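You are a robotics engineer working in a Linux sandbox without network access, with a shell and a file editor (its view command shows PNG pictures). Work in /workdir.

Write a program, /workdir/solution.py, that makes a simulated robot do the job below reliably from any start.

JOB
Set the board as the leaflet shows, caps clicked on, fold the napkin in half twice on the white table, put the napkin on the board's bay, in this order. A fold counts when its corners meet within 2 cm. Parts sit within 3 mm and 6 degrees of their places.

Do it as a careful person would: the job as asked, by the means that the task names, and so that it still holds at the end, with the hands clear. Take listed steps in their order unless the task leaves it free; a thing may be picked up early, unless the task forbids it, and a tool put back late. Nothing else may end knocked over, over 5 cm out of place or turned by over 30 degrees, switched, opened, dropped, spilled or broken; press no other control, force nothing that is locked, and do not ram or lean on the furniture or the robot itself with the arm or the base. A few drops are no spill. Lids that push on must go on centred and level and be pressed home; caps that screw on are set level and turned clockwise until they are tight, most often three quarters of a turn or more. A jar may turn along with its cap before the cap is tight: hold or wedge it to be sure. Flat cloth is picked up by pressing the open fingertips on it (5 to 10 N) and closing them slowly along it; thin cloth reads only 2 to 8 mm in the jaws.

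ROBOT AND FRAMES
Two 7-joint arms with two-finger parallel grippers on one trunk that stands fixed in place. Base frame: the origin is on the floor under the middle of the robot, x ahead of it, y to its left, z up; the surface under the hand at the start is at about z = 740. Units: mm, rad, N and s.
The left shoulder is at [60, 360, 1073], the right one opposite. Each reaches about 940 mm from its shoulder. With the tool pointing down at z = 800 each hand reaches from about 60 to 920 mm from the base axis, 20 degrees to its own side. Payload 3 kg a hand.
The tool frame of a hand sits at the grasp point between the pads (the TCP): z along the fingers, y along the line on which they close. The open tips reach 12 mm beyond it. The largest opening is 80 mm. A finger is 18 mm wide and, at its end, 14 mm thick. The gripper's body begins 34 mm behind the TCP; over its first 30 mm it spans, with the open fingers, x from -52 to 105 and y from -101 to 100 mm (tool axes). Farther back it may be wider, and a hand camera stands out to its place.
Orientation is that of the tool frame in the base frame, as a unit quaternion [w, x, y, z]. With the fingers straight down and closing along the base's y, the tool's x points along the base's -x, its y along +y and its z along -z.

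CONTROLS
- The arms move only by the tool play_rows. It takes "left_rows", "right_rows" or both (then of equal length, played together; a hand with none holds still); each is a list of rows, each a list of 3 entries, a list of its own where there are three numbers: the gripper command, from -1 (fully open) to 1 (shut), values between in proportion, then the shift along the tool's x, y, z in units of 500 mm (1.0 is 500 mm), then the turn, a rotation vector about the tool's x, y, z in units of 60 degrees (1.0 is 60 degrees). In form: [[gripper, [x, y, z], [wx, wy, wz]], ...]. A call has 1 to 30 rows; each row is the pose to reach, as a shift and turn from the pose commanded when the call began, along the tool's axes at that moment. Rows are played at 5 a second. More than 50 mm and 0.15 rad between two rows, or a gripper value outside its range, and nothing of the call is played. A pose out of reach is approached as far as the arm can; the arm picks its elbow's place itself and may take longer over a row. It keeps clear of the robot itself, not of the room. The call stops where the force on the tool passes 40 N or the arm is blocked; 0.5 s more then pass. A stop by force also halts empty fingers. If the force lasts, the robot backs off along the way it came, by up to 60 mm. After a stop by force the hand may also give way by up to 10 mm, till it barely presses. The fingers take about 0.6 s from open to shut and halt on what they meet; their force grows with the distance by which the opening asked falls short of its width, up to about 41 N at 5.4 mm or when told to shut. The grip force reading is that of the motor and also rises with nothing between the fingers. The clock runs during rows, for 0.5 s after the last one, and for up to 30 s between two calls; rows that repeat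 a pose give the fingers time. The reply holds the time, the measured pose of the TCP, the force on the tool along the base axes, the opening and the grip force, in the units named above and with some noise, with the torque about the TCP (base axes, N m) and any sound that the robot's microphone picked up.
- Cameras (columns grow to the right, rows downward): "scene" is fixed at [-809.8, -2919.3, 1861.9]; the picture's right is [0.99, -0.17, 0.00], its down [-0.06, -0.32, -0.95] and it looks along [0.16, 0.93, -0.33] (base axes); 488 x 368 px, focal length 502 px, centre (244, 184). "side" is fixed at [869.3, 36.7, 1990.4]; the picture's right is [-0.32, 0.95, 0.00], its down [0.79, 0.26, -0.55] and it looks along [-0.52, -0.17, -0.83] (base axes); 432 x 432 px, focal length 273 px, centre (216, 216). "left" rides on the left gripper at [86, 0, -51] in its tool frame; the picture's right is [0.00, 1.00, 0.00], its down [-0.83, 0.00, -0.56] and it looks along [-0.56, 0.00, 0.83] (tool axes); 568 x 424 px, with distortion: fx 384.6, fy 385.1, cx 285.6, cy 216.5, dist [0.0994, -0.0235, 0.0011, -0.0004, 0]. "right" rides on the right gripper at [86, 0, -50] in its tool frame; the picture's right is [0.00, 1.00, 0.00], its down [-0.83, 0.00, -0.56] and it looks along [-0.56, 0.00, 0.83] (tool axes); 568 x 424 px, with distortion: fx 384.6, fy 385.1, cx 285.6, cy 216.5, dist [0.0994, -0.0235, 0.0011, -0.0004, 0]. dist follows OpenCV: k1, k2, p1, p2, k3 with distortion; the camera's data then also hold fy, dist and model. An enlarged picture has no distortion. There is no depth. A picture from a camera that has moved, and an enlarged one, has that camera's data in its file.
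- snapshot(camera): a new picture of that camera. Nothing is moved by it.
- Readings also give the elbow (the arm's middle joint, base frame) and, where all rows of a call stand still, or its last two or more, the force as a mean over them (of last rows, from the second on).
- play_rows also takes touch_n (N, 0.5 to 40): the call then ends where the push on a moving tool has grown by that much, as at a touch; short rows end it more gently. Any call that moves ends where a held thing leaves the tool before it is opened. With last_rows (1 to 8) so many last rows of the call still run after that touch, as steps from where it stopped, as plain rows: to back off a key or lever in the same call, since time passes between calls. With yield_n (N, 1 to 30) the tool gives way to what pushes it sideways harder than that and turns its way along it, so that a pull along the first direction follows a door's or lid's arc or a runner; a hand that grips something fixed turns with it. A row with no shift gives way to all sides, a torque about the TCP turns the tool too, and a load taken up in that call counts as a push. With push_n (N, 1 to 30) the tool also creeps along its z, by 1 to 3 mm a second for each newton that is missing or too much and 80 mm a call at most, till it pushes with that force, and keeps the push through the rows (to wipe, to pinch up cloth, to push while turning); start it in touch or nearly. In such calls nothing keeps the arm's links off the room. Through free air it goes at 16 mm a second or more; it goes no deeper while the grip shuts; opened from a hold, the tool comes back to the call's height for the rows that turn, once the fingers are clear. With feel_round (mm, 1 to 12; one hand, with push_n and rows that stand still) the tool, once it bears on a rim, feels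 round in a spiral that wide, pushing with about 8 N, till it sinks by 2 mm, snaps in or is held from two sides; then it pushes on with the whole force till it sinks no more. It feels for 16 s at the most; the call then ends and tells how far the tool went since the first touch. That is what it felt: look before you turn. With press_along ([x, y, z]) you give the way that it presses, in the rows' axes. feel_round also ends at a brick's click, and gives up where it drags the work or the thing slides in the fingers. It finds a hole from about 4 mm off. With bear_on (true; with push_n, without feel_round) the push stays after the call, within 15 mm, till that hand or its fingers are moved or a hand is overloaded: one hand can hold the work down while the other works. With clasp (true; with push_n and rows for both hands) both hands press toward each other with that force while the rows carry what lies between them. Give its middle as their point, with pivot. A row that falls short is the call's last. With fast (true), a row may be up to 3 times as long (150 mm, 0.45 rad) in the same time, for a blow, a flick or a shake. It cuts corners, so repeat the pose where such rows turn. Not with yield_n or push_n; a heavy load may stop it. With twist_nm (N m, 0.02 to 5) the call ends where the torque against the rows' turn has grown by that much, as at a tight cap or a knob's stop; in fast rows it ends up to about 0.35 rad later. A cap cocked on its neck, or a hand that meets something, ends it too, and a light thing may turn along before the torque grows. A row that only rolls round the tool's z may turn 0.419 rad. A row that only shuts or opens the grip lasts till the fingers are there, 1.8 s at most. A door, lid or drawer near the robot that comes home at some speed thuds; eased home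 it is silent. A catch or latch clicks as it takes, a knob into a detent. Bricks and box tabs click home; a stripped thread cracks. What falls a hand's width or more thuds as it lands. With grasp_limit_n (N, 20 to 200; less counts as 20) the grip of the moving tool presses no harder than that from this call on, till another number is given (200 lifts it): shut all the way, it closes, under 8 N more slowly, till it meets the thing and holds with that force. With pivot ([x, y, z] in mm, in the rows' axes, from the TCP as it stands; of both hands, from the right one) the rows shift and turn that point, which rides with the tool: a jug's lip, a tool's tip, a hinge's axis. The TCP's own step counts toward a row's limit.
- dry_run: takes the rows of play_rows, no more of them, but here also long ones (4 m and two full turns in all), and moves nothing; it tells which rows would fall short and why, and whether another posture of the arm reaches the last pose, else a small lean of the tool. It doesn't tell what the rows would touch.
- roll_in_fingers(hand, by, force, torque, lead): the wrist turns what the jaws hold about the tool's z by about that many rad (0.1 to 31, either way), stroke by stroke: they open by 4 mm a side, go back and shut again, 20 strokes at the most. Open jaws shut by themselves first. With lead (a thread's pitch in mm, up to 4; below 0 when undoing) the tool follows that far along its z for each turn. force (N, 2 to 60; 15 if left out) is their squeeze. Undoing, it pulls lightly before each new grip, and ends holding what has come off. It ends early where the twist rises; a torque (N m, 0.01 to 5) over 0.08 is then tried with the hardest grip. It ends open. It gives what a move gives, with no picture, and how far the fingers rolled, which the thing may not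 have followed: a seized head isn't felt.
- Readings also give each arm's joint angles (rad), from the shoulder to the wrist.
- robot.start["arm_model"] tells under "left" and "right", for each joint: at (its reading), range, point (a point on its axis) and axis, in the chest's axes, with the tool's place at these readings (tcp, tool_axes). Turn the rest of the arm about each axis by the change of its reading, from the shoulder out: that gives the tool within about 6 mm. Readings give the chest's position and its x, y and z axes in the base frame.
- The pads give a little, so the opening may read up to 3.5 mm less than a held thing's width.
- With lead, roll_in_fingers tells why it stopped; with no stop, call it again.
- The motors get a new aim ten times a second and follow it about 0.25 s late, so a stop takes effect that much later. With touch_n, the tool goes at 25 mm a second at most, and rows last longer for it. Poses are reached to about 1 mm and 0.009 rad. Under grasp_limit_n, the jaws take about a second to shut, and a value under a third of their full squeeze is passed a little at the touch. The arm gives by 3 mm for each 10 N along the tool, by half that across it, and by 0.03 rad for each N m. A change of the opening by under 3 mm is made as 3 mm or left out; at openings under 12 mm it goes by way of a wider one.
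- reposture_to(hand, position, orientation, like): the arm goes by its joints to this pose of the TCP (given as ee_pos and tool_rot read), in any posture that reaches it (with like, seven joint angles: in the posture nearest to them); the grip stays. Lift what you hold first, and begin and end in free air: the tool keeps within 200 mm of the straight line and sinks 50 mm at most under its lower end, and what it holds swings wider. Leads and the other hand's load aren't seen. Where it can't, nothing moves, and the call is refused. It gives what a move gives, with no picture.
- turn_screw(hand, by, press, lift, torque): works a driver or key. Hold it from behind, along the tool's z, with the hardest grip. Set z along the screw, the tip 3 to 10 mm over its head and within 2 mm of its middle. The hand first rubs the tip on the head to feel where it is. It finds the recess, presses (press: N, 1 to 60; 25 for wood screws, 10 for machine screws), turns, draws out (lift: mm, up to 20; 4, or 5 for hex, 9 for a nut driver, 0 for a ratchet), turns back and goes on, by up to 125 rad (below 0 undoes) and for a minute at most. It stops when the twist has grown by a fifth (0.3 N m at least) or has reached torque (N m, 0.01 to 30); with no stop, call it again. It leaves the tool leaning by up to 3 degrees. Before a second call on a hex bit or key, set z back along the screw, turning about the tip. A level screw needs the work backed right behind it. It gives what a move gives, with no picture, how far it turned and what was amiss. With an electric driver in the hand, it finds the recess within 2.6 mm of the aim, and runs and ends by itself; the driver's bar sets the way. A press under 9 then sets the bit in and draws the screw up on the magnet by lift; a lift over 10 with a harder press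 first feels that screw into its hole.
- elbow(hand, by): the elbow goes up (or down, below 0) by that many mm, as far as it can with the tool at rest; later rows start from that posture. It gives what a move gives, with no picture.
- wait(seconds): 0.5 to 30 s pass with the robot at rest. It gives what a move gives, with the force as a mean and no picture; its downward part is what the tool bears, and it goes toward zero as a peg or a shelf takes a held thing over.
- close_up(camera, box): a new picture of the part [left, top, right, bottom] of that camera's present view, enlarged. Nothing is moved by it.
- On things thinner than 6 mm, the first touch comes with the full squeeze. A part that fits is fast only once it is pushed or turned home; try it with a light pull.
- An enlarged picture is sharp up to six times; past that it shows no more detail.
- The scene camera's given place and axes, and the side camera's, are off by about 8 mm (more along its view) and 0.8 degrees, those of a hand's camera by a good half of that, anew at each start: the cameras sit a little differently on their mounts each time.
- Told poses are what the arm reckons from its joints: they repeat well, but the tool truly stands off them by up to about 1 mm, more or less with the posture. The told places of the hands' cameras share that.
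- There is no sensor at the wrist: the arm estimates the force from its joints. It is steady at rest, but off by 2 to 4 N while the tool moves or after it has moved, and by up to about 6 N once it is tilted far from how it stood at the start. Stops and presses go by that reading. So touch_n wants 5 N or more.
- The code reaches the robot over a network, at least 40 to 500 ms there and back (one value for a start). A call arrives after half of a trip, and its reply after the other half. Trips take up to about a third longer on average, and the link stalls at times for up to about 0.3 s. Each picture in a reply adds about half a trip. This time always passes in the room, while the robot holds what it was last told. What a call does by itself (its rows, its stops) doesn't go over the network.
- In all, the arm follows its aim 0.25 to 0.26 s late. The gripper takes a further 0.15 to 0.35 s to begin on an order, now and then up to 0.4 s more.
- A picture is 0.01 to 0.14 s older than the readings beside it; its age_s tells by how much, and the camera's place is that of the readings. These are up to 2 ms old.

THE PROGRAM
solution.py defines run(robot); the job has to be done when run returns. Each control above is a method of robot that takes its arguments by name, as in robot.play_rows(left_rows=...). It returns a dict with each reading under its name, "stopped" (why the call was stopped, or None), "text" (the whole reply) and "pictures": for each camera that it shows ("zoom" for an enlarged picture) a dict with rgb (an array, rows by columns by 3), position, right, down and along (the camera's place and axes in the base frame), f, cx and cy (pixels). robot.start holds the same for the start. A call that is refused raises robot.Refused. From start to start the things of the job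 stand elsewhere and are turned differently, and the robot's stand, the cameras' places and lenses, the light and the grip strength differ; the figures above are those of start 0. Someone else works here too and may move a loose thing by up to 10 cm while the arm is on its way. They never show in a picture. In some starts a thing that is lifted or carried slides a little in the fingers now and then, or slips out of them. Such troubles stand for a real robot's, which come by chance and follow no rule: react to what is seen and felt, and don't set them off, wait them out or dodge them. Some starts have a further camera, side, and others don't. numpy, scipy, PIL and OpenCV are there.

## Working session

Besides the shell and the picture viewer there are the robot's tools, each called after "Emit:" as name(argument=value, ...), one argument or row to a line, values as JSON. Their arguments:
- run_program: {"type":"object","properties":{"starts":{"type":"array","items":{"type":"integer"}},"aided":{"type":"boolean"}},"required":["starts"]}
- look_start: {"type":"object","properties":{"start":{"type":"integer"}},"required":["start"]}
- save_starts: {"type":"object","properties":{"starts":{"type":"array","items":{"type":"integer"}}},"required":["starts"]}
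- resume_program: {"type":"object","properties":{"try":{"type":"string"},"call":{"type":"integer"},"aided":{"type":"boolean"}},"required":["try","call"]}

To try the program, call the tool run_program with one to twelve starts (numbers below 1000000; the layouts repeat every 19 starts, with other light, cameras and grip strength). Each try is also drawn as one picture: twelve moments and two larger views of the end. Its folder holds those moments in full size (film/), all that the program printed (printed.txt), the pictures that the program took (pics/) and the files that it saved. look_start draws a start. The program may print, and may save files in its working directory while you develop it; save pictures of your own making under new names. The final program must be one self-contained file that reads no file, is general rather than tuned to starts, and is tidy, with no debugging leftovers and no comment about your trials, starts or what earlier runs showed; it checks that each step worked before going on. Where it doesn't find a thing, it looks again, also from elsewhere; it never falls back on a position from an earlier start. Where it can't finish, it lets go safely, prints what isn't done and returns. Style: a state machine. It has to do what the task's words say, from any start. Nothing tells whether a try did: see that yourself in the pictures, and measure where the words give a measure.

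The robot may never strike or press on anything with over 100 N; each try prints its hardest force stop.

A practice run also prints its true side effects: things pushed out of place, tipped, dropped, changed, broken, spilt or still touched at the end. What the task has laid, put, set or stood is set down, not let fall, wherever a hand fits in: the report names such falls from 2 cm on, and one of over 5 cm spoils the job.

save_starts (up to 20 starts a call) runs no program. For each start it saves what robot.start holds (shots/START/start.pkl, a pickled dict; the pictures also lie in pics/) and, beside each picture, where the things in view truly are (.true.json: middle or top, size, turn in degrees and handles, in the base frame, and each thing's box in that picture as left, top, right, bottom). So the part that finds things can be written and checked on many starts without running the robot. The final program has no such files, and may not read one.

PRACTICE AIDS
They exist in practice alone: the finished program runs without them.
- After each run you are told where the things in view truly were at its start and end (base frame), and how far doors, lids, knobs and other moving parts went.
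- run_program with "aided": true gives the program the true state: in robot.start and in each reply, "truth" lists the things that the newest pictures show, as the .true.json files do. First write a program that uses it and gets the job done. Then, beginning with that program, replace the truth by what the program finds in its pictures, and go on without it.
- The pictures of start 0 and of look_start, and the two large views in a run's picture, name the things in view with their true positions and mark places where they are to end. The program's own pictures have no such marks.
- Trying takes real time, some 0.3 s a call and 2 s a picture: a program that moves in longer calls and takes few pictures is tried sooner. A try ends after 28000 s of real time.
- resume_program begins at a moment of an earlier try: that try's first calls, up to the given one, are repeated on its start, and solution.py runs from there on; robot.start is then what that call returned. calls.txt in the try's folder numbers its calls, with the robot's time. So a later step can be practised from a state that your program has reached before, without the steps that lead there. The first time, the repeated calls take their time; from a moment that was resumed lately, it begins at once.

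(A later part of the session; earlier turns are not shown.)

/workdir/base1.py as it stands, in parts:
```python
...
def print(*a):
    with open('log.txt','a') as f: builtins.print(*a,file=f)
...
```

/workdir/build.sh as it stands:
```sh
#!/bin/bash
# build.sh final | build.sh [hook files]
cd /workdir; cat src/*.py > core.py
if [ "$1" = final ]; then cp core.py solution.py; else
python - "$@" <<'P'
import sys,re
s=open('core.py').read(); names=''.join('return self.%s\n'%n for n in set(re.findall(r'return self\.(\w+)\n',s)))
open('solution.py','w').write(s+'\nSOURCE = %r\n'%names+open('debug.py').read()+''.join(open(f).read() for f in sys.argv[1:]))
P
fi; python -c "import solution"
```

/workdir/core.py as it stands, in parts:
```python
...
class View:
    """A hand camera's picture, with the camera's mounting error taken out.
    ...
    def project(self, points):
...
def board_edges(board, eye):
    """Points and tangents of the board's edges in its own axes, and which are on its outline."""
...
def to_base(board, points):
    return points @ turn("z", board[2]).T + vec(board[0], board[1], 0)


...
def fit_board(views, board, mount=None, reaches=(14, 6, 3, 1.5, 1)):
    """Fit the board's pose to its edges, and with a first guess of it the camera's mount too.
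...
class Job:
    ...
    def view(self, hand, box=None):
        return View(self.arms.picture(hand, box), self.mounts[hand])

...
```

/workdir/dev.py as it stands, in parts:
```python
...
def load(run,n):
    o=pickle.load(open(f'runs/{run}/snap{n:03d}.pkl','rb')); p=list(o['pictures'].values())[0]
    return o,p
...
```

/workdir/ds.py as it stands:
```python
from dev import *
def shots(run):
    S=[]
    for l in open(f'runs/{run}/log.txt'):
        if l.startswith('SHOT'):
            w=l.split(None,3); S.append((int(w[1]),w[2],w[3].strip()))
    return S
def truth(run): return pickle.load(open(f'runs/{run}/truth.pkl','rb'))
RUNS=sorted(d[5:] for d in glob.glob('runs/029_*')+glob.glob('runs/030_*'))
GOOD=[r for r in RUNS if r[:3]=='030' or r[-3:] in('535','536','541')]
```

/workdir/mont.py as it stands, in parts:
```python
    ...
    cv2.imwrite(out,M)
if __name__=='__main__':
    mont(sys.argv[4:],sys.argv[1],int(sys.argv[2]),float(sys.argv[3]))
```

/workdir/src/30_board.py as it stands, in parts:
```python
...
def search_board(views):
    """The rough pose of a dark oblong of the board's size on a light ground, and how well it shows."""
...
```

```bash
cd /workdir; ./build.sh; cat lg.sh
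```

```text
#!/bin/bash
cat runs/$1/log.txt | grep -E "${2:-.}" | sed -E 's/ \[[0-9.-]+, [0-9.-]+, ([0-9.]+)\] F=\[[0-9.-]+, [0-9.-]+, / z=\1 F=/g; s/ r=[0-9]+//' | cut -c1-${3:-170}
```

Emit:
run_program(
  starts=[570,571,572,573,574,575],
  aided=true,
)

```text
start 570: the program ran to its end; ended at 19 s after 10 calls; force stops 0; side effects: none; picture: runs/031_start570/film.png
truly, at the start (base frame, mm): small martini glass middle [675.0, 222.0, 796.0], turned 63.0 degrees; copper cup middle [652.0, -3.0, 761.0], turned 176.0 degrees; olive dish middle [451.0, -311.0, 753.0], turned 174.0 degrees; vermouth atomiser middle [384.0, -330.0, 778.0], turned -99.0 degrees; small carafe middle [777.0, -339.0, 784.0], turned -33.0 degrees; carafe stopper middle [765.0, 179.0, 752.0], turned 30.0 degrees; atomiser cap middle [721.0, -190.0, 752.0], turned -12.0 degrees; napkin middle [478.0, 105.0, 740.0], its own corners [[345.0, 241.0, 741.0], [341.0, -19.0, 742.0], [604.0, -26.0, 741.0], [608.0, 234.0, 741.0]], 100% lying open; white table top [675.0, 410.0, 740.0], turned 90.0 degrees; board's bay top [450.0, -160.0, 753.0], turned -90.0 degrees; martini board middle [515.0, -160.0, 751.0], turned -90.0 degrees; small holder middle [660.0, 104.0, 746.0], turned -90.0 degrees; lemon bitters bottle middle [525.0, -495.0, 792.0], turned 12.0 degrees; plum bitters bottle middle [607.0, -495.0, 792.0], turned 12.0 degrees; orange bitters bottle middle [690.0, -495.0, 792.0], turned 0.0 degrees; dasher holder middle [438.0, -645.0, 747.0], turned -90.0 degrees
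truly, at the end (base frame, mm): small martini glass middle [675.0, 222.0, 796.0], turned 63.0 degrees; copper cup middle [652.0, -3.0, 761.0], turned 176.0 degrees; olive dish middle [451.0, -311.0, 753.0], turned 174.0 degrees; vermouth atomiser middle [384.0, -330.0, 778.0], turned -99.0 degrees; small carafe middle [777.0, -339.0, 784.0], turned -33.0 degrees; carafe stopper middle [765.0, 179.0, 752.0], turned 30.0 degrees; napkin middle [478.0, 105.0, 740.0], its own corners [[345.0, 241.0, 741.0], [341.0, -19.0, 742.0], [604.0, -26.0, 741.0], [608.0, 234.0, 741.0]], 100% lying open; white table top [675.0, 410.0, 740.0], turned 90.0 degrees; board's bay top [450.0, -160.0, 753.0], turned -90.0 degrees; green dasher middle [464.0, -570.0, 772.0], turned 90.0 degrees; purple dasher middle [464.0, -620.0, 772.0], turned 90.0 degrees; red dust cap middle [412.0, -570.0, 757.0], turned 90.0 degrees; yellow dust cap middle [412.0, -620.0, 757.0], turned 90.0 degrees; orange dasher middle [464.0, -520.0, 772.0], turned 90.0 degrees; blue dust cap middle [412.0, -520.0, 757.0], turned 90.0 degrees; lemon bitters bottle middle [525.0, -495.0, 792.0], turned 12.0 degrees
calibrate: there is no way for the left hand

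start 571: the program ran to its end; ended at 196 s after 132 calls; force stops 0; side effects: none; picture: runs/031_start571/film.png
truly, at the start (base frame, mm): small martini glass middle [709.0, 278.0, 796.0], turned 79.0 degrees; copper cup middle [762.0, 52.0, 761.0], turned 104.0 degrees; olive dish middle [568.0, -259.0, 753.0], turned -177.0 degrees; vermouth atomiser middle [781.0, -255.0, 778.0], turned -109.0 degrees; small carafe middle [774.0, -191.0, 784.0], turned -75.0 degrees; napkin middle [528.0, 155.0, 740.0], its own corners [[395.0, 291.0, 741.0], [391.0, 31.0, 742.0], [654.0, 24.0, 741.0], [658.0, 284.0, 741.0]], 100% lying open; white table top [725.0, 460.0, 740.0], turned 90.0 degrees; board's bay top [500.0, -110.0, 753.0], turned -90.0 degrees; lemon bitters bottle middle [575.0, -445.0, 792.0], turned 12.0 degrees; plum bitters bottle middle [657.0, -445.0, 792.0], turned 12.0 degrees; orange bitters bottle middle [740.0, -445.0, 792.0], turned 0.0 degrees; martini board middle [565.0, -110.0, 751.0], turned -90.0 degrees; small holder middle [710.0, 154.0, 746.0], turned -90.0 degrees; dasher holder middle [488.0, -595.0, 747.0], turned -90.0 degrees; red dasher middle [514.0, -620.0, 772.0], turned 90.0 degrees; green t-shirt middle [554.0, 651.0, 753.0], its own corners (two of the hem, then the upper outer ends) [[749.0, 426.0, 742.0], [749.0, 846.0, 741.0], [429.0, 905.0, 752.0], [444.0, 418.0, 776.0]], the middle of its top edge [417.0, 661.0, 743.0], 45% lying open
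truly, at the end (base frame, mm): small martini glass middle [709.0, 278.0, 796.0], turned 79.0 degrees; copper cup middle [690.0, -172.0, 774.0], turned 106.0 degrees; olive dish middle [568.0, -259.0, 753.0], turned -177.0 degrees; vermouth atomiser middle [781.0, -255.0, 778.0], turned -109.0 degrees; small carafe middle [691.0, -172.0, 801.0], turned -66.0 degrees; carafe stopper middle [500.0, -110.0, 765.0], turned 88.0 degrees; napkin middle [528.0, 155.0, 740.0], its own corners [[395.0, 291.0, 741.0], [391.0, 31.0, 742.0], [654.0, 24.0, 741.0], [658.0, 284.0, 741.0]], 100% lying open; white table top [725.0, 460.0, 740.0], turned 90.0 degrees; board's bay top [500.0, -110.0, 753.0], turned -90.0 degrees; martini board middle [565.0, -110.0, 751.0], turned -90.0 degrees; yellow dust cap middle [462.0, -570.0, 757.0], turned 90.0 degrees; purple dust cap middle [462.0, -620.0, 757.0], turned 90.0 degrees; purple dasher middle [514.0, -570.0, 772.0], turned 90.0 degrees; red dust cap middle [462.0, -520.0, 757.0], turned 90.0 degrees; red dasher middle [514.0, -620.0, 772.0], turned 90.0 degrees; green dasher middle [514.0, -520.0, 772.0], turned 90.0 degrees
choose: no hand gets at the stopper

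start 572: the program ran to its end; ended at 212 s after 134 calls; force stops 0; side effects: none; picture: runs/031_start572/film.png
truly, at the start (base frame, mm): small martini glass middle [785.0, 134.0, 796.0], turned -175.0 degrees; copper cup middle [778.0, -26.0, 761.0], turned 86.0 degrees; olive dish middle [707.0, -414.0, 753.0], turned -30.0 degrees; vermouth atomiser middle [626.0, -387.0, 778.0], turned -37.0 degrees; small carafe middle [775.0, -312.0, 784.0], turned -162.0 degrees; carafe stopper middle [762.0, -199.0, 752.0], turned -86.0 degrees; atomiser cap middle [632.0, -71.0, 752.0], turned -122.0 degrees; napkin middle [508.0, 109.0, 740.0], its own corners [[383.0, 253.0, 741.0], [364.0, -6.0, 742.0], [626.0, -30.0, 741.0], [645.0, 230.0, 741.0]], 100% lying open; white table top [725.0, 360.0, 740.0], turned 90.0 degrees; board's bay top [500.0, -210.0, 753.0], turned -90.0 degrees; lemon bitters bottle middle [575.0, -545.0, 792.0], turned 12.0 degrees; martini board middle [565.0, -210.0, 751.0], turned -90.0 degrees; plum bitters bottle middle [657.0, -545.0, 792.0], turned 12.0 degrees; orange dasher middle [514.0, -570.0, 772.0], turned 90.0 degrees; small holder middle [710.0, 54.0, 746.0], turned -90.0 degrees; orange bitters bottle middle [740.0, -545.0, 792.0], turned 0.0 degrees
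truly, at the end (base frame, mm): small martini glass middle [785.0, 134.0, 796.0], turned -175.0 degrees; copper cup middle [690.0, -271.0, 774.0], turned 79.0 degrees; olive dish middle [707.0, -414.0, 753.0], turned -30.0 degrees; vermouth atomiser middle [626.0, -387.0, 778.0], turned -37.0 degrees; small carafe middle [691.0, -271.0, 801.0], turned -157.0 degrees; carafe stopper middle [500.0, -210.0, 765.0], turned -75.0 degrees; atomiser cap middle [632.0, -71.0, 752.0], turned -122.0 degrees; napkin middle [508.0, 109.0, 740.0], its own corners [[383.0, 253.0, 741.0], [364.0, -6.0, 742.0], [626.0, -30.0, 741.0], [645.0, 230.0, 741.0]], 100% lying open; white table top [725.0, 360.0, 740.0], turned 90.0 degrees; board's bay top [500.0, -210.0, 753.0], turned -90.0 degrees; martini board middle [565.0, -210.0, 751.0], turned -90.0 degrees; green t-shirt middle [554.0, 551.0, 753.0], its own corners (two of the hem, then the upper outer ends) [[748.0, 326.0, 742.0], [749.0, 747.0, 741.0], [429.0, 805.0, 752.0], [444.0, 318.0, 776.0]], the middle of its top edge [417.0, 562.0, 743.0], 45% lying open; lemon bitters bottle middle [575.0, -545.0, 792.0], turned 12.0 degrees; small holder middle [710.0, 54.0, 746.0], turned -90.0 degrees; plum bitters bottle middle [657.0, -545.0, 792.0], turned 12.0 degrees; orange bitters bottle middle [740.0, -545.0, 792.0], turned 0.0 degrees
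choose: no hand gets at the stopper

start 573: the program ran to its end; ended at 45 s after 25 calls; force stops 0; side effects: none; picture: runs/031_start573/film.png
truly, at the start (base frame, mm): small martini glass middle [855.0, 405.0, 796.0], turned -81.0 degrees; copper cup middle [835.0, 103.0, 761.0], turned 161.0 degrees; olive dish middle [632.0, -213.0, 753.0], turned -172.0 degrees; vermouth atomiser middle [541.0, -228.0, 778.0], turned -148.0 degrees; small carafe middle [847.0, -214.0, 784.0], turned 24.0 degrees; carafe stopper middle [716.0, 207.0, 753.0], turned -82.0 degrees; atomiser cap middle [866.0, -131.0, 752.0], turned -118.0 degrees; napkin middle [628.0, 205.0, 740.0], its own corners [[495.0, 341.0, 741.0], [491.0, 81.0, 742.0], [754.0, 74.0, 741.0], [758.0, 334.0, 741.0]], 100% lying open; white table top [825.0, 510.0, 740.0], turned 90.0 degrees; board's bay top [600.0, -60.0, 753.0], turned -90.0 degrees; lemon bitters bottle middle [675.0, -395.0, 792.0], turned 12.0 degrees; orange dasher middle [614.0, -420.0, 772.0], turned 90.0 degrees; blue dust cap middle [562.0, -420.0, 757.0], turned 90.0 degrees; plum bitters bottle middle [757.0, -395.0, 792.0], turned 12.0 degrees; green dasher middle [614.0, -470.0, 772.0], turned 90.0 degrees; red dust cap middle [562.0, -470.0, 757.0], turned 90.0 degrees
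truly, at the end (base frame, mm): small martini glass middle [855.0, 405.0, 796.0], turned -81.0 degrees; copper cup middle [835.0, 103.0, 761.0], turned 161.0 degrees; olive dish middle [632.0, -213.0, 753.0], turned -172.0 degrees; vermouth atomiser middle [541.0, -228.0, 778.0], turned -148.0 degrees; small carafe middle [847.0, -214.0, 784.0], turned 24.0 degrees; carafe stopper middle [716.0, 207.0, 753.0], turned -82.0 degrees; napkin middle [628.0, 205.0, 740.0], its own corners [[495.0, 341.0, 741.0], [491.0, 81.0, 742.0], [754.0, 74.0, 741.0], [758.0, 334.0, 741.0]], 100% lying open; white table top [825.0, 510.0, 740.0], turned 90.0 degrees; board's bay top [600.0, -60.0, 753.0], turned -90.0 degrees; small holder middle [810.0, 204.0, 746.0], turned -90.0 degrees; martini board middle [665.0, -60.0, 751.0], turned -90.0 degrees; purple dust cap middle [562.0, -570.0, 757.0], turned 90.0 degrees; orange dust cap middle [562.0, -620.0, 757.0], turned 90.0 degrees; yellow dust cap middle [562.0, -520.0, 757.0], turned 90.0 degrees; red dust cap middle [562.0, -470.0, 757.0], turned 90.0 degrees; red dasher middle [614.0, -570.0, 772.0], turned 90.0 degrees
calibrate: the left camera does not agree with the board

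start 574: the program ran to its end; ended at 253 s after 174 calls; force stops 0; side effects: none; picture: runs/031_start574/film.png
truly, at the start (base frame, mm): small martini glass middle [794.0, 380.0, 796.0], turned -77.0 degrees; copper cup middle [833.0, 133.0, 761.0], turned 65.0 degrees; olive dish middle [677.0, -333.0, 753.0], turned -16.0 degrees; vermouth atomiser middle [440.0, -305.0, 778.0], turned 8.0 degrees; small carafe middle [494.0, -256.0, 784.0], turned 173.0 degrees; carafe stopper middle [669.0, 131.0, 753.0], turned -117.0 degrees; atomiser cap middle [617.0, 114.0, 753.0], turned -172.0 degrees; napkin middle [578.0, 155.0, 740.0], its own corners [[445.0, 291.0, 741.0], [441.0, 31.0, 742.0], [704.0, 24.0, 741.0], [708.0, 284.0, 741.0]], 100% lying open; white table top [775.0, 460.0, 740.0], turned 90.0 degrees; board's bay top [550.0, -110.0, 753.0], turned -90.0 degrees; martini board middle [615.0, -110.0, 751.0], turned -90.0 degrees; small holder middle [760.0, 154.0, 746.0], turned -90.0 degrees; lemon bitters bottle middle [625.0, -445.0, 792.0], turned 12.0 degrees; plum bitters bottle middle [707.0, -445.0, 792.0], turned 12.0 degrees
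truly, at the end (base frame, mm): small martini glass middle [794.0, 380.0, 796.0], turned -77.0 degrees; copper cup middle [741.0, -172.0, 774.0], turned 26.0 degrees; olive dish middle [677.0, -333.0, 753.0], turned -16.0 degrees; vermouth atomiser middle [440.0, -305.0, 778.0], turned 8.0 degrees; small carafe middle [740.0, -174.0, 801.0], turned 176.0 degrees; carafe stopper middle [550.0, -110.0, 765.0], turned -140.0 degrees; napkin middle [578.0, 155.0, 740.0], its own corners [[445.0, 291.0, 741.0], [441.0, 31.0, 742.0], [704.0, 24.0, 741.0], [708.0, 284.0, 741.0]], 100% lying open; white table top [775.0, 460.0, 740.0], turned 90.0 degrees; board's bay top [550.0, -110.0, 753.0], turned -90.0 degrees; martini board middle [615.0, -110.0, 751.0], turned -90.0 degrees; yellow dust cap middle [512.0, -570.0, 757.0], turned 90.0 degrees; purple dust cap middle [512.0, -620.0, 757.0], turned 90.0 degrees; red dust cap middle [512.0, -520.0, 757.0], turned 90.0 degrees; orange dust cap middle [512.0, -670.0, 757.0], turned 90.0 degrees; purple dasher middle [564.0, -570.0, 772.0], turned 90.0 degrees; red dasher middle [564.0, -620.0, 772.0], turned 90.0 degrees
choose: no hand gets at the stopper

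start 575: the program ran to its end; ended at 40 s after 26 calls; force stops 0; side effects: none; picture: runs/031_start575/film.png
truly, at the start (base frame, mm): small martini glass middle [817.0, 171.0, 796.0], turned 115.0 degrees; copper cup middle [769.0, -1.0, 761.0], turned -139.0 degrees; olive dish middle [547.0, -333.0, 753.0], turned -118.0 degrees; vermouth atomiser middle [438.0, -355.0, 778.0], turned -178.0 degrees; small carafe middle [777.0, -99.0, 784.0], turned 155.0 degrees; carafe stopper middle [727.0, 289.0, 752.0], turned 71.0 degrees; atomiser cap middle [782.0, 162.0, 752.0], turned 30.0 degrees; napkin middle [517.0, 113.0, 740.0], its own corners [[362.0, 224.0, 741.0], [402.0, -32.0, 742.0], [662.0, 5.0, 741.0], [622.0, 262.0, 741.0]], 100% lying open; white table top [725.0, 410.0, 740.0], turned 90.0 degrees; board's bay top [500.0, -160.0, 753.0], turned -90.0 degrees; martini board middle [565.0, -160.0, 751.0], turned -90.0 degrees; lemon bitters bottle middle [575.0, -495.0, 792.0], turned 12.0 degrees; plum bitters bottle middle [657.0, -495.0, 792.0], turned 12.0 degrees; orange bitters bottle middle [740.0, -495.0, 792.0], turned 0.0 degrees; small holder middle [717.0, 124.0, 746.0], turned -83.0 degrees; dasher holder middle [488.0, -645.0, 747.0], turned -90.0 degrees
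truly, at the end (base frame, mm): small martini glass middle [817.0, 171.0, 796.0], turned 115.0 degrees; copper cup middle [769.0, -1.0, 761.0], turned -139.0 degrees; olive dish middle [547.0, -333.0, 753.0], turned -118.0 degrees; vermouth atomiser middle [438.0, -355.0, 778.0], turned -178.0 degrees; small carafe middle [777.0, -99.0, 784.0], turned 155.0 degrees; atomiser cap middle [782.0, 162.0, 752.0], turned 30.0 degrees; napkin middle [517.0, 113.0, 740.0], its own corners [[362.0, 224.0, 741.0], [402.0, -32.0, 742.0], [662.0, 5.0, 741.0], [622.0, 262.0, 741.0]], 100% lying open; white table top [725.0, 410.0, 740.0], turned 90.0 degrees; board's bay top [500.0, -160.0, 753.0], turned -90.0 degrees; martini board middle [565.0, -160.0, 751.0], turned -90.0 degrees; red dust cap middle [462.0, -570.0, 757.0], turned 90.0 degrees; yellow dust cap middle [462.0, -620.0, 757.0], turned 90.0 degrees; green dasher middle [514.0, -570.0, 772.0], turned 90.0 degrees; blue dust cap middle [462.0, -520.0, 757.0], turned 90.0 degrees; purple dasher middle [514.0, -620.0, 772.0], turned 90.0 degrees; orange dasher middle [514.0, -520.0, 772.0], turned 90.0 degrees
calibrate: the left camera does not agree with the board
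```

```bash
cd /workdir; cut -c1-260 runs/031_start574/log.txt | sed -n '1,400p' | grep -vE "^  t=.*\[[0-9]+\]  [rl] " | head -150
```

```text
STATE find_board  t=0 real=0
  SHOT 1 right find_board
  SHOT 2 right find_board
STATE calibrate  t=12 real=19
  SHOT 3 left calibrate
  SHOT 4 left calibrate
  SHOT 5 left calibrate
  SHOT 6 left calibrate
  SHOT 7 left calibrate
  SHOT 8 right calibrate
  SHOT 9 right calibrate
  SHOT 10 right calibrate
  SHOT 11 right calibrate
  SHOT 12 right calibrate
NOTE [ 615.8 -110.6    0.2] {'right': array([ 0.,  1., 10.,  1., -5., -3.,  2.]), 'left': array([ 2.,  2., -8., -3., -4., -4., -0.])}
STATE survey  t=70 real=92
  SHOT 13 right survey
  SHOT 14 right survey
  SHOT 15 right survey
  SHOT 16 left survey
  SHOT 17 left survey
  SHOT 18 left survey
  SHOT 19 left survey
  SHOT 20 left survey
  SHOT 21 left survey
  SHOT 22 left survey
  SHOT 23 right survey
  SHOT 24 right survey
  SHOT 25 right survey
NOTE {'cup': [833.0, 132.0], 'carafe': [495.0, -257.0], 'stopper': [670.0, 129.0], 'glass': [794.0, 379.0], 'dish': [678.0, -333.0], 'atomiser': [440.0, -305.0], 'cap': [617.0, 113.0]} [([1022.0, -14.0], [99, 235], -1), ([640.0, 475.0], [53.0, 184.0], 90), ([7
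STATE choose  t=126 real=180
NOTE cup left [833.2 132.4 771.  -16.4  14. ] [ 550.8 -110.7  784.   -43.8   14. ] False 32
STATE approach cup t=126 real=181
  SHOT 26 left approach [833.0, 133.0, 761.0] tilt 0
STATE grasp cup t=140 real=199
  t=143.9 [8] {'touch_n': 8} l [833.8, 132.3, 771.6] F=[-0.9, 2.2, 1.5] T=[-0.2, -0.15, -0.06] w=75.0 gf=0.1
  SHOT 27 left grasp [833.0, 133.0, 761.0] tilt 0
  t=146.7 [2] {'grasp_limit_n': 28} l [833.0, 132.8, 771.4] F=[-0.7, 2.2, -0.2] T=[-0.15, -0.04, -0.12] w=54.3 gf=25.0
  SHOT 28 left grasp [833.0, 133.0, 761.0] tilt 0
STATE carry cup t=148 real=212
  SHOT 29 left carry [550.0, -110.0, 811.0] tilt 0
NOTE carry [-0.94, -0.33, -0.12] 0.31
STATE set_down cup t=152 real=221
  SHOT 30 left set_down [550.0, -110.0, 779.0] tilt 0
  t=157.8 [3] {'touch_n': 7} l [550.5, -110.5, 784.2] F=[-0.6, 1.0, 1.6] T=[-0.06, -0.05, -0.12] w=54.3 gf=25.2 STOP stopped in row 3 (left hand): the force on the tool changed by as much as was asked; the commanded pose now lies on the row's line, as far alon
NOTE set_down [-0.21, 0.04, -0.2]
STATE release cup t=158 real=232
  SHOT 31 left release [550.0, -110.0, 774.0] tilt 0
NOTE release [-0.3, -0.09, 0.0] 0.55
STATE choose cup t=163 real=240
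NOTE cup right [ 550.5 -110.8  784.    26.9    0. ] [ 740.9 -172.2  785.    15.4    0. ] True 0
STATE approach cup t=163 real=241
  SHOT 32 right approach [550.0, -110.0, 774.0] tilt 0
STATE grasp cup t=173 real=253
  t=176.2 [8] {'touch_n': 8} r [550.4, -111.6, 783.8] F=[1.3, -1.0, -0.4] T=[-0.2, 0.03, -0.02] w=75.0 gf=0.0
  SHOT 33 right grasp [550.0, -110.0, 774.0] tilt 0
  t=179.0 [2] {'grasp_limit_n': 28} r [550.6, -110.4, 783.8] F=[0.2, -0.9, 0.9] T=[-0.04, -0.04, 0.02] w=54.0 gf=24.6
  SHOT 34 right grasp [550.0, -110.0, 774.0] tilt 0
STATE carry cup t=181 real=266
  SHOT 35 right carry [740.0, -172.0, 818.0] tilt 0
NOTE carry [-0.3, -0.53, 0.04] 0.58
STATE set_down cup t=184 real=274
  SHOT 36 right set_down [741.0, -172.0, 787.0] tilt 0
  t=188.0 [6] {'touch_n': 7} r [741.2, -172.6, 784.1] F=[0.5, -0.2, 2.4] T=[-0.15, 0.12, -0.02] w=53.9 gf=24.8
NOTE set_down [0.56, 0.1, -0.7]
STATE release cup t=188 real=282
  SHOT 37 right release [741.0, -172.0, 774.0] tilt 0
NOTE release [0.09, -0.7, 0.0] 0.53
STATE choose cup t=193 real=290
NOTE carafe right [ 494.8 -256.5  818.    13.4    0. ] [ 740.8 -173.4  834.    15.3    0. ] True 0
STATE approach carafe t=193 real=290
  SHOT 38 right approach [494.0, -256.0, 784.0] tilt 0
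STATE grasp carafe t=198 real=298
  t=201.6 [8] {'touch_n': 8} r [494.8, -257.0, 817.4] F=[1.6, -1.3, -0.8] T=[0.15, 0.19, -0.01] w=37.0 gf=0.0
  SHOT 39 right grasp [494.0, -256.0, 784.0] tilt 0
  t=204.6 [2] {'grasp_limit_n': 28} r [494.9, -256.8, 818.9] F=[1.3, -0.4, -0.4] T=[0.08, 0.22, -0.01] w=17.4 gf=24.0
  SHOT 40 right grasp [494.0, -257.0, 784.0] tilt 0
STATE carry carafe t=206 real=312
  SHOT 41 right carry [740.0, -175.0, 873.0] tilt 0
NOTE carry [0.18, 0.01, -0.05] 0.73 [0.5, -0.19, 0.0] 0.39
STATE set_down carafe t=210 real=320
  SHOT 42 right set_down [741.0, -174.0, 842.0] tilt 0
  t=217.6 [19] {'touch_n': 7} r [742.1, -173.8, 837.2] F=[1.3, -1.1, -0.4] T=[-0.02, 0.21, 0.01] w=16.1 gf=28.0 STOP stopped in row 19 (right hand): the force on the tool changed by as much as was asked; the commanded pose now lies on the row's line, as far al
NOTE set_down [0.47, -0.34, 2.3]
STATE release carafe t=218 real=336
  SHOT 43 right release [740.0, -174.0, 801.0] tilt 0
NOTE release [0.18, -0.61, 0.0] 0.48
STATE choose carafe t=223 real=343
NOTE stopper left [669.7 129.4 761.  -20.7   0. ] [ 550.6 -111.2  774.   -43.8    0. ] False 22
STATE approach stopper t=223 real=343
  SHOT 44 left approach [669.0, 131.0, 753.0] tilt 0
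STATE grasp stopper t=232 real=354
  t=235.5 [6] {'touch_n': 8} l [670.3, 129.8, 761.7] F=[-0.6, 0.3, 3.2] T=[0.04, -0.14, -0.06] w=42.1 gf=0.0
  SHOT 45 left grasp [669.0, 131.0, 753.0] tilt 0
  t=238.5 [2] {'grasp_limit_n': 28} l [669.1, 129.8, 761.0] F=[-1.0, 0.3, 1.3] T=[-0.01, -0.2, -0.03] w=21.0 gf=24.4
  SHOT 46 left grasp [669.0, 130.0, 753.0] tilt 0
STATE carry stopper t=240 real=364
  SHOT 47 left carry [550.0, -110.0, 802.0] tilt 1
NOTE carry [-0.21, 0.54, 0.15] 0.27
STATE set_down stopper t=244 real=371
  SHOT 48 left set_down [550.0, -110.0, 769.0] tilt 0
  t=247.7 [3] {'touch_n': 7} l [549.8, -111.1, 773.1] F=[-1.1, 1.1, 3.0] T=[-0.25, -0.34, -0.05] w=21.0 gf=24.2
NOTE set_down [-0.32, -0.36, -0.9]
STATE release stopper t=248 real=379
  SHOT 49 left release [550.0, -110.0, 765.0] tilt 0
NOTE release [-0.7, -0.09, 0.0] 0.39
STATE choose stopper t=253 real=386
FAIL choose Failed('no hand gets at the stopper')
STATE recover stopper t=253 real=386
```

```bash
cd /workdir; for s in 570 571 572 573 575; do echo == $s; grep -E "STATE|NOTE|FAIL|>" runs/031_start$s/log.txt | cut -c1-260; done
```

```text
== 570
STATE find_board  t=0 real=0
STATE calibrate  t=13 real=23
FAIL calibrate Failed('there is no way for the left hand')
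STATE recover  t=19 real=29
== 571
STATE find_board  t=0 real=0
STATE calibrate  t=14 real=24
NOTE [ 565.7 -109.4   -0.1] {'right': array([ 4., -1.,  3., -0.,  5.,  7.,  2.]), 'left': array([-0., -2.,  1.,  5., -0., -4.,  0.])}
STATE survey  t=73 real=98
NOTE {'cup': [762.0, 53.0], 'carafe': [775.0, -190.0], 'stopper': [773.0, 240.0], 'glass': [710.0, 278.0], 'dish': [568.0, -259.0], 'atomiser': [781.0, -253.0], 'cap': [605.0, 43.0]} [([931.0, -104.0], [99, 235], -8), ([589.0, 478.0], [184.0, 53.0], 2), ([712.
STATE choose  t=99 real=136
NOTE cup right [762.1  52.6 771.   15.4  14. ] [ 690.6 -171.6  785.    16.6   14. ] True 15
STATE approach cup t=99 real=136
STATE grasp cup t=112 real=154
STATE carry cup t=120 real=168
NOTE carry [0.86, 0.57, -0.17] 0.72
STATE set_down cup t=123 real=176
NOTE set_down [0.02, -0.05, -1.0]
STATE release cup t=130 real=190
NOTE release [-0.7, -0.3, 0.0] 0.51
STATE choose cup t=136 real=199
NOTE carafe right [ 774.7 -190.   818.     8.4    0. ] [ 690.6 -171.7  834.    16.6    0. ] True 0
STATE approach carafe t=136 real=199
STATE grasp carafe t=139 real=205
STATE carry carafe t=147 real=218
NOTE carry [-0.53, -0.02, 0.15] 0.75 [0.39, 0.11, 0.0] 0.37
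STATE set_down carafe t=150 real=225
NOTE set_down [1.24, 0.62, 0.91]
STATE release carafe t=157 real=239
NOTE release [1.21, 0.79, 0.0] 0.47
STATE choose carafe t=163 real=248
NOTE stopper left [773.2 239.6 761.  -74.6 -10. ] [ 501.  -108.7  774.   -46.7  -10. ] False 42
STATE approach stopper t=163 real=248
STATE grasp stopper t=172 real=261
STATE carry stopper t=180 real=274
NOTE carry [-0.38, -1.08, 0.28] 0.6
STATE set_down stopper t=186 real=284
NOTE set_down [0.47, -0.34, 0.0]
STATE release stopper t=191 real=293
NOTE release [0.79, 0.21, 0.0] 0.33
STATE choose stopper t=196 real=300
FAIL choose Failed('no hand gets at the stopper')
STATE recover stopper t=196 real=300
== 572
STATE find_board  t=0 real=0
STATE calibrate  t=14 real=22
NOTE [ 564.  -209.8    0.1] {'right': array([-1.,  4., -9., -3., 11.,  3.,  1.]), 'left': array([ 5., -1.,  2., -4., -6.,  7.,  5.])}
STATE survey  t=78 real=100
NOTE {'cup': [778.0, -25.0], 'carafe': [775.0, -312.0], 'stopper': [762.0, -198.0], 'glass': [784.0, 135.0], 'dish': [706.0, -415.0], 'atomiser': [625.0, -386.0], 'cap': [631.0, -70.0]} [([926.0, -185.0], [99, 235], 1), ([589.0, 378.0], [184.0, 53.0], 2), ([71
STATE choose  t=107 real=140
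NOTE cup right [778.  -24.8 771.   15.    7. ] [ 689.1 -271.6  785.     8.     7. ] True 10
STATE approach cup t=107 real=141
STATE grasp cup t=121 real=160
STATE carry cup t=130 real=176
NOTE carry [0.33, -0.23, -0.03] 0.63
STATE set_down cup t=134 real=185
NOTE set_down [0.1, 0.33, -0.7]
STATE release cup t=142 real=201
NOTE release [-0.61, 0.6, 0.0] 0.54
STATE choose cup t=147 real=210
NOTE carafe right [ 774.6 -312.4  818.     3.8    0. ] [ 688.8 -271.3  834.     8.     0. ] True 0
STATE approach carafe t=147 real=210
STATE grasp carafe t=151 real=216
STATE carry carafe t=160 real=230
NOTE carry [-0.07, -0.08, 0.07] 0.72 [0.59, 0.15, 0.0] 0.35
STATE set_down carafe t=163 real=238
NOTE set_down [1.18, -0.37, 0.7]
STATE release carafe t=174 real=259
NOTE release [1.21, 0.09, 0.0] 0.45
STATE choose carafe t=180 real=268
NOTE stopper right [ 762.1 -198.4  761.     8.     0. ] [ 499.3 -210.2  774.    18.8    0. ] False 23
STATE approach stopper t=180 real=269
STATE grasp stopper t=185 real=275
STATE carry stopper t=194 real=288
NOTE carry [0.22, 0.41, -0.27] 0.58
STATE set_down stopper t=198 real=298
NOTE set_down [-0.26, -0.54, -0.2]
STATE release stopper t=206 real=311
NOTE release [-0.7, -0.39, 0.0] 0.28
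STATE choose stopper t=211 real=318
FAIL choose Failed('no hand gets at the stopper')
STATE recover stopper t=211 real=319
== 573
STATE find_board  t=0 real=0
STATE calibrate  t=14 real=24
FAIL calibrate Failed('the left camera does not agree with the board')
STATE recover  t=45 real=64
== 575
STATE find_board  t=0 real=0
STATE calibrate  t=11 real=19
FAIL calibrate Failed('the left camera does not agree with the board')
STATE recover  t=40 real=57
```

```bash
cd /workdir; cat vl.py; cat mont.py; cat > sn.py <<'E'
# helpers for looking at snapshots of the real program
import pickle, glob, numpy as np, cv2, sys
from core import *
np.set_printoptions(suppress=True, precision=1, linewidth=220)
def snap(run, n):
    d = glob.glob(f'runs/{run}*')[0] if '_start' not in run else f'runs/{run}'
    return pickle.load(open(f'{d}/snap{n:03d}.pkl', 'rb'))
def pic(o): return o['pictures'].get(o['cam']) or o['pictures']['zoom']
def view_of(o, mount=None): return View(pic(o), o['job']['mounts'][o['cam']] if mount is None else mount)
def dots(img, view, pts, col=(0,255,0), s=1):
    for p in view.project(pts):
        if abs(p).max() < 1e4: cv2.circle(img, (int((p[0]+.5)*s*16-8), int((p[1]+.5)*s*16-8)), 12, col, -1, cv2.LINE_AA, 4)
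    return img
def canvas(view, s=1): return cv2.resize(np.uint8(view.rgb), None, fx=s, fy=s, interpolation=cv2.INTER_CUBIC)
def sheet(imgs, cols, out='v/a.png', s=1):
    h = max(i.shape[0] for i in imgs); w = max(i.shape[1] for i in imgs)
    rows = -(-len(imgs)//cols); S = np.zeros((rows*h, cols*w, 3), np.uint8)
    for k, i in enumerate(imgs): S[k//cols*h:k//cols*h+i.shape[0], k%cols*w:k%cols*w+i.shape[1]] = i
    if s != 1: S = cv2.resize(S, None, fx=s, fy=s, interpolation=cv2.INTER_AREA)
    cv2.imwrite(out, S[..., ::-1])
def label(img, t): cv2.putText(img, str(t), (4, 18), 0, 0.6, (255, 255, 0), 2); cv2.putText(img, str(t), (4, 18), 0, 0.6, (0, 0, 0), 1); return img
if __name__ == '__main__':
    run, cols, s = sys.argv[1], int(sys.argv[2]), float(sys.argv[3])
    sheet([label(pic(snap(run, int(n)))['rgb'].copy(), n) for n in sys.argv[4:]], cols, s=s)
E
cat > t1.py <<'E'
from sn import *
imgs=[]
for run in ('031_start573','031_start575'):
    os_=[snap(run,n) for n in range(3,8)]
    views=[view_of(o) for o in os_]
    b0=os_[0]['job']['board']
    b,m,sh=fit_board(views,b0,np.zeros(7)); print(b0,b,m,sh)
    for v in views:
        imgs.append(dots(canvas(v),v,to_base(b,board_edges(b,v.eye)[0])))
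sheet(imgs,5,s=0.65)
E
python t1.py
```

```text
from ds import *
import time
for f in ('00_head','20_view','30_board','40_parts'): exec(open(f'src/{f}.py').read())
np.set_printoptions(suppress=True,precision=2,linewidth=200)
M=pickle.load(open('mounts.pkl','rb'))
FULL={'cup':'copper cup','carafe':'small carafe','stopper':'carafe stopper','glass':'small martini glass','dish':'olive dish','atomiser':'vermouth atomiser','cap':'atomiser cap'}
def views(run,h,f): return [(n,t,View(load(run,n)[1],M[run,h][1])) for n,hh,t in shots(run) if hh==h and f(t)]
CASES=[(r,h) for r in RUNS for h in('right','left') if (r in GOOD or h=='right') and r[-3:]!='535']
def draw(v,P,k=1,col=(0,255,0)):
    im=cv2.resize(v.picture['rgb'][...,::-1].copy(),None,fx=k,fy=k,interpolation=cv2.INTER_CUBIC)
    for u in (v.project(P)+0.5)*k-0.5: cv2.circle(im,tuple(np.int32(np.round(u))),1,col,-1)
    return im
import sys,cv2,numpy as np
def mont(files,out,cols=3,scale=1.0,label=True):
    ims=[cv2.imread(f) if isinstance(f,str) else f for f in files]
    ims=[cv2.resize(i,None,fx=scale,fy=scale,interpolation=cv2.INTER_CUBIC if scale>1 else cv2.INTER_AREA) for i in ims]
    h=max(i.shape[0] for i in ims); w=max(i.shape[1] for i in ims)
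    rows=(len(ims)+cols-1)//cols
    M=np.zeros((rows*h,cols*w,3),np.uint8)
    for k,i in enumerate(ims):
        i=i.copy()
        if label and isinstance(files[k],str): cv2.putText(i,files[k][-34:],(3,12),cv2.FONT_HERSHEY_SIMPLEX,0.42,(0,255,255),1)
        M[k//cols*h:k//cols*h+i.shape[0],k%cols*w:k%cols*w+i.shape[1]]=i
    cv2.imwrite(out,M)
if __name__=='__main__':
    mont(sys.argv[4:],sys.argv[1],int(sys.argv[2]),float(sys.argv[3]))
[703.2 146.8   0.1] [704.9 155.4   1.3] [  3.6  -0.5  20.3  23.3  -0.7 -25.7 -63.8] 0.10250152532031727
[ 569.  -114.4    0.1] [ 565.9 -143.4    0.2] [ 8.9  1.9  2.   7.1  2.7 -3.8  2.7] 0.3054070112893642
```

View /workdir/v/a.png

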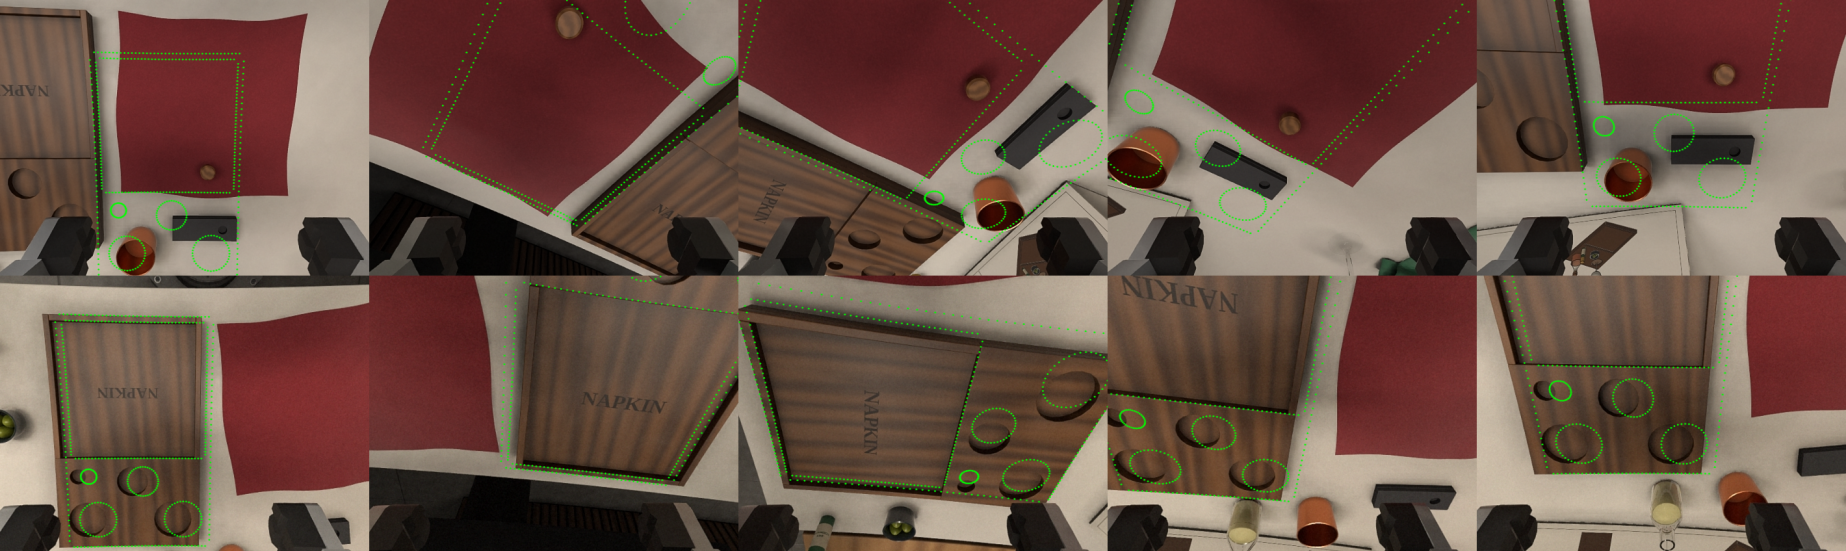

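```bash
cd /workdir; cat > t1.py <<'E'
from sn import *
imgs=[]
for run in ('031_start573','031_start575','031_start570','031_start571'):
    os_=[snap(run,n) for n in range(1,3)]
    views=[view_of(o) for o in os_]
    r,sc=search_board(views)
    b,m,sh=fit_board(views,r,np.zeros(7)); print(r,sc,b,m,sh)
    for v in views:
        imgs.append(dots(canvas(v),v,to_base(b,board_edges(b,v.eye)[0])))
sheet(imgs,4,s=0.65)
E
python t1.py; tail -20 runs/031_start570/log.txt | cut -c1-200
```

```text
[670. -52.   0.] 0.6389243602752686 [703.2 146.8   0.1] [ 214.9   14.6 -104.9  -31.7  -25.4   -0.8  260.8] 0.7085635359116023
[ 566. -160.    0.] 0.5987862348556519 [ 569.  -114.4    0.1] [43.5  4.  -2.3  1.7 11.   6.3  3.6] 0.8290155440414507
[ 518. -156.    0.] 0.5949020981788635 [  523.6 -1187.2     0. ] [-1026.8     2.9     1.9     0.9    -4.1     9.6     8.7] 0.8534704370179949
[ 566. -116.    0.] 0.5819353461265564 [ 564.  -116.5   -0. ] [-2.5 -2.8  4.5 -1.5  4.9  5.7 -2.2] 0.868632707774799
STATE find_board  t=0 real=0
  t=1.1 [2]  r [438.3, -284.0, 1060.4] F=[-0.4, 2.3, -1.3] T=[-0.32, -0.08, -0.1] w=80.0 gf=0.0
  t=2.0 [1]  l [620.3, 171.1, 1060.0] F=[-1.4, 1.0, -0.2] T=[-0.11, -0.16, 0.05] w=80.0 gf=0.1
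  t=5.1 [11]  r [419.7, -579.8, 1079.7] F=[0.0, 1.7, 0.0] T=[-0.14, -0.09, -0.09] w=80.0 gf=0.0 l [419.2, 580.6, 1080.6] F=[-0.5, 0.4, 0.1] T=[0.03, 0.06, 0.11] w=80.0 gf=0.1
  t=8.2 [12]  r [467.7, -149.6, 1096.7] F=[-2.2, 0.5, 0.1] T=[-0.08, -0.26, 0.04] w=80.0 gf=0.0
  t=9.4 [2]  r [467.3, -150.3, 1096.5] F=[-1.9, 0.4, -0.1] T=[-0.02, -0.25, -0.01] w=80.0 gf=0.2
  SHOT 1 right find_board
  t=11.9 [7]  r [642.2, -99.9, 1108.3] F=[0.8, -0.1, -1.7] T=[0.0, 0.13, -0.02] w=80.0 gf=0.1
  t=13.0 [2]  r [642.3, -99.8, 1109.5] F=[-0.1, 0.9, -0.7] T=[-0.13, 0.08, -0.05] w=80.0 gf=0.2
  SHOT 2 right find_board
STATE calibrate  t=13 real=23
  t=18.9 [14]  r [418.4, -579.5, 1040.3] F=[-0.2, 0.4, -1.8] T=[0.0, -0.21, -0.06] w=80.0 gf=0.1
FAIL calibrate Failed('there is no way for the left hand')
STATE recover  t=19 real=29
```

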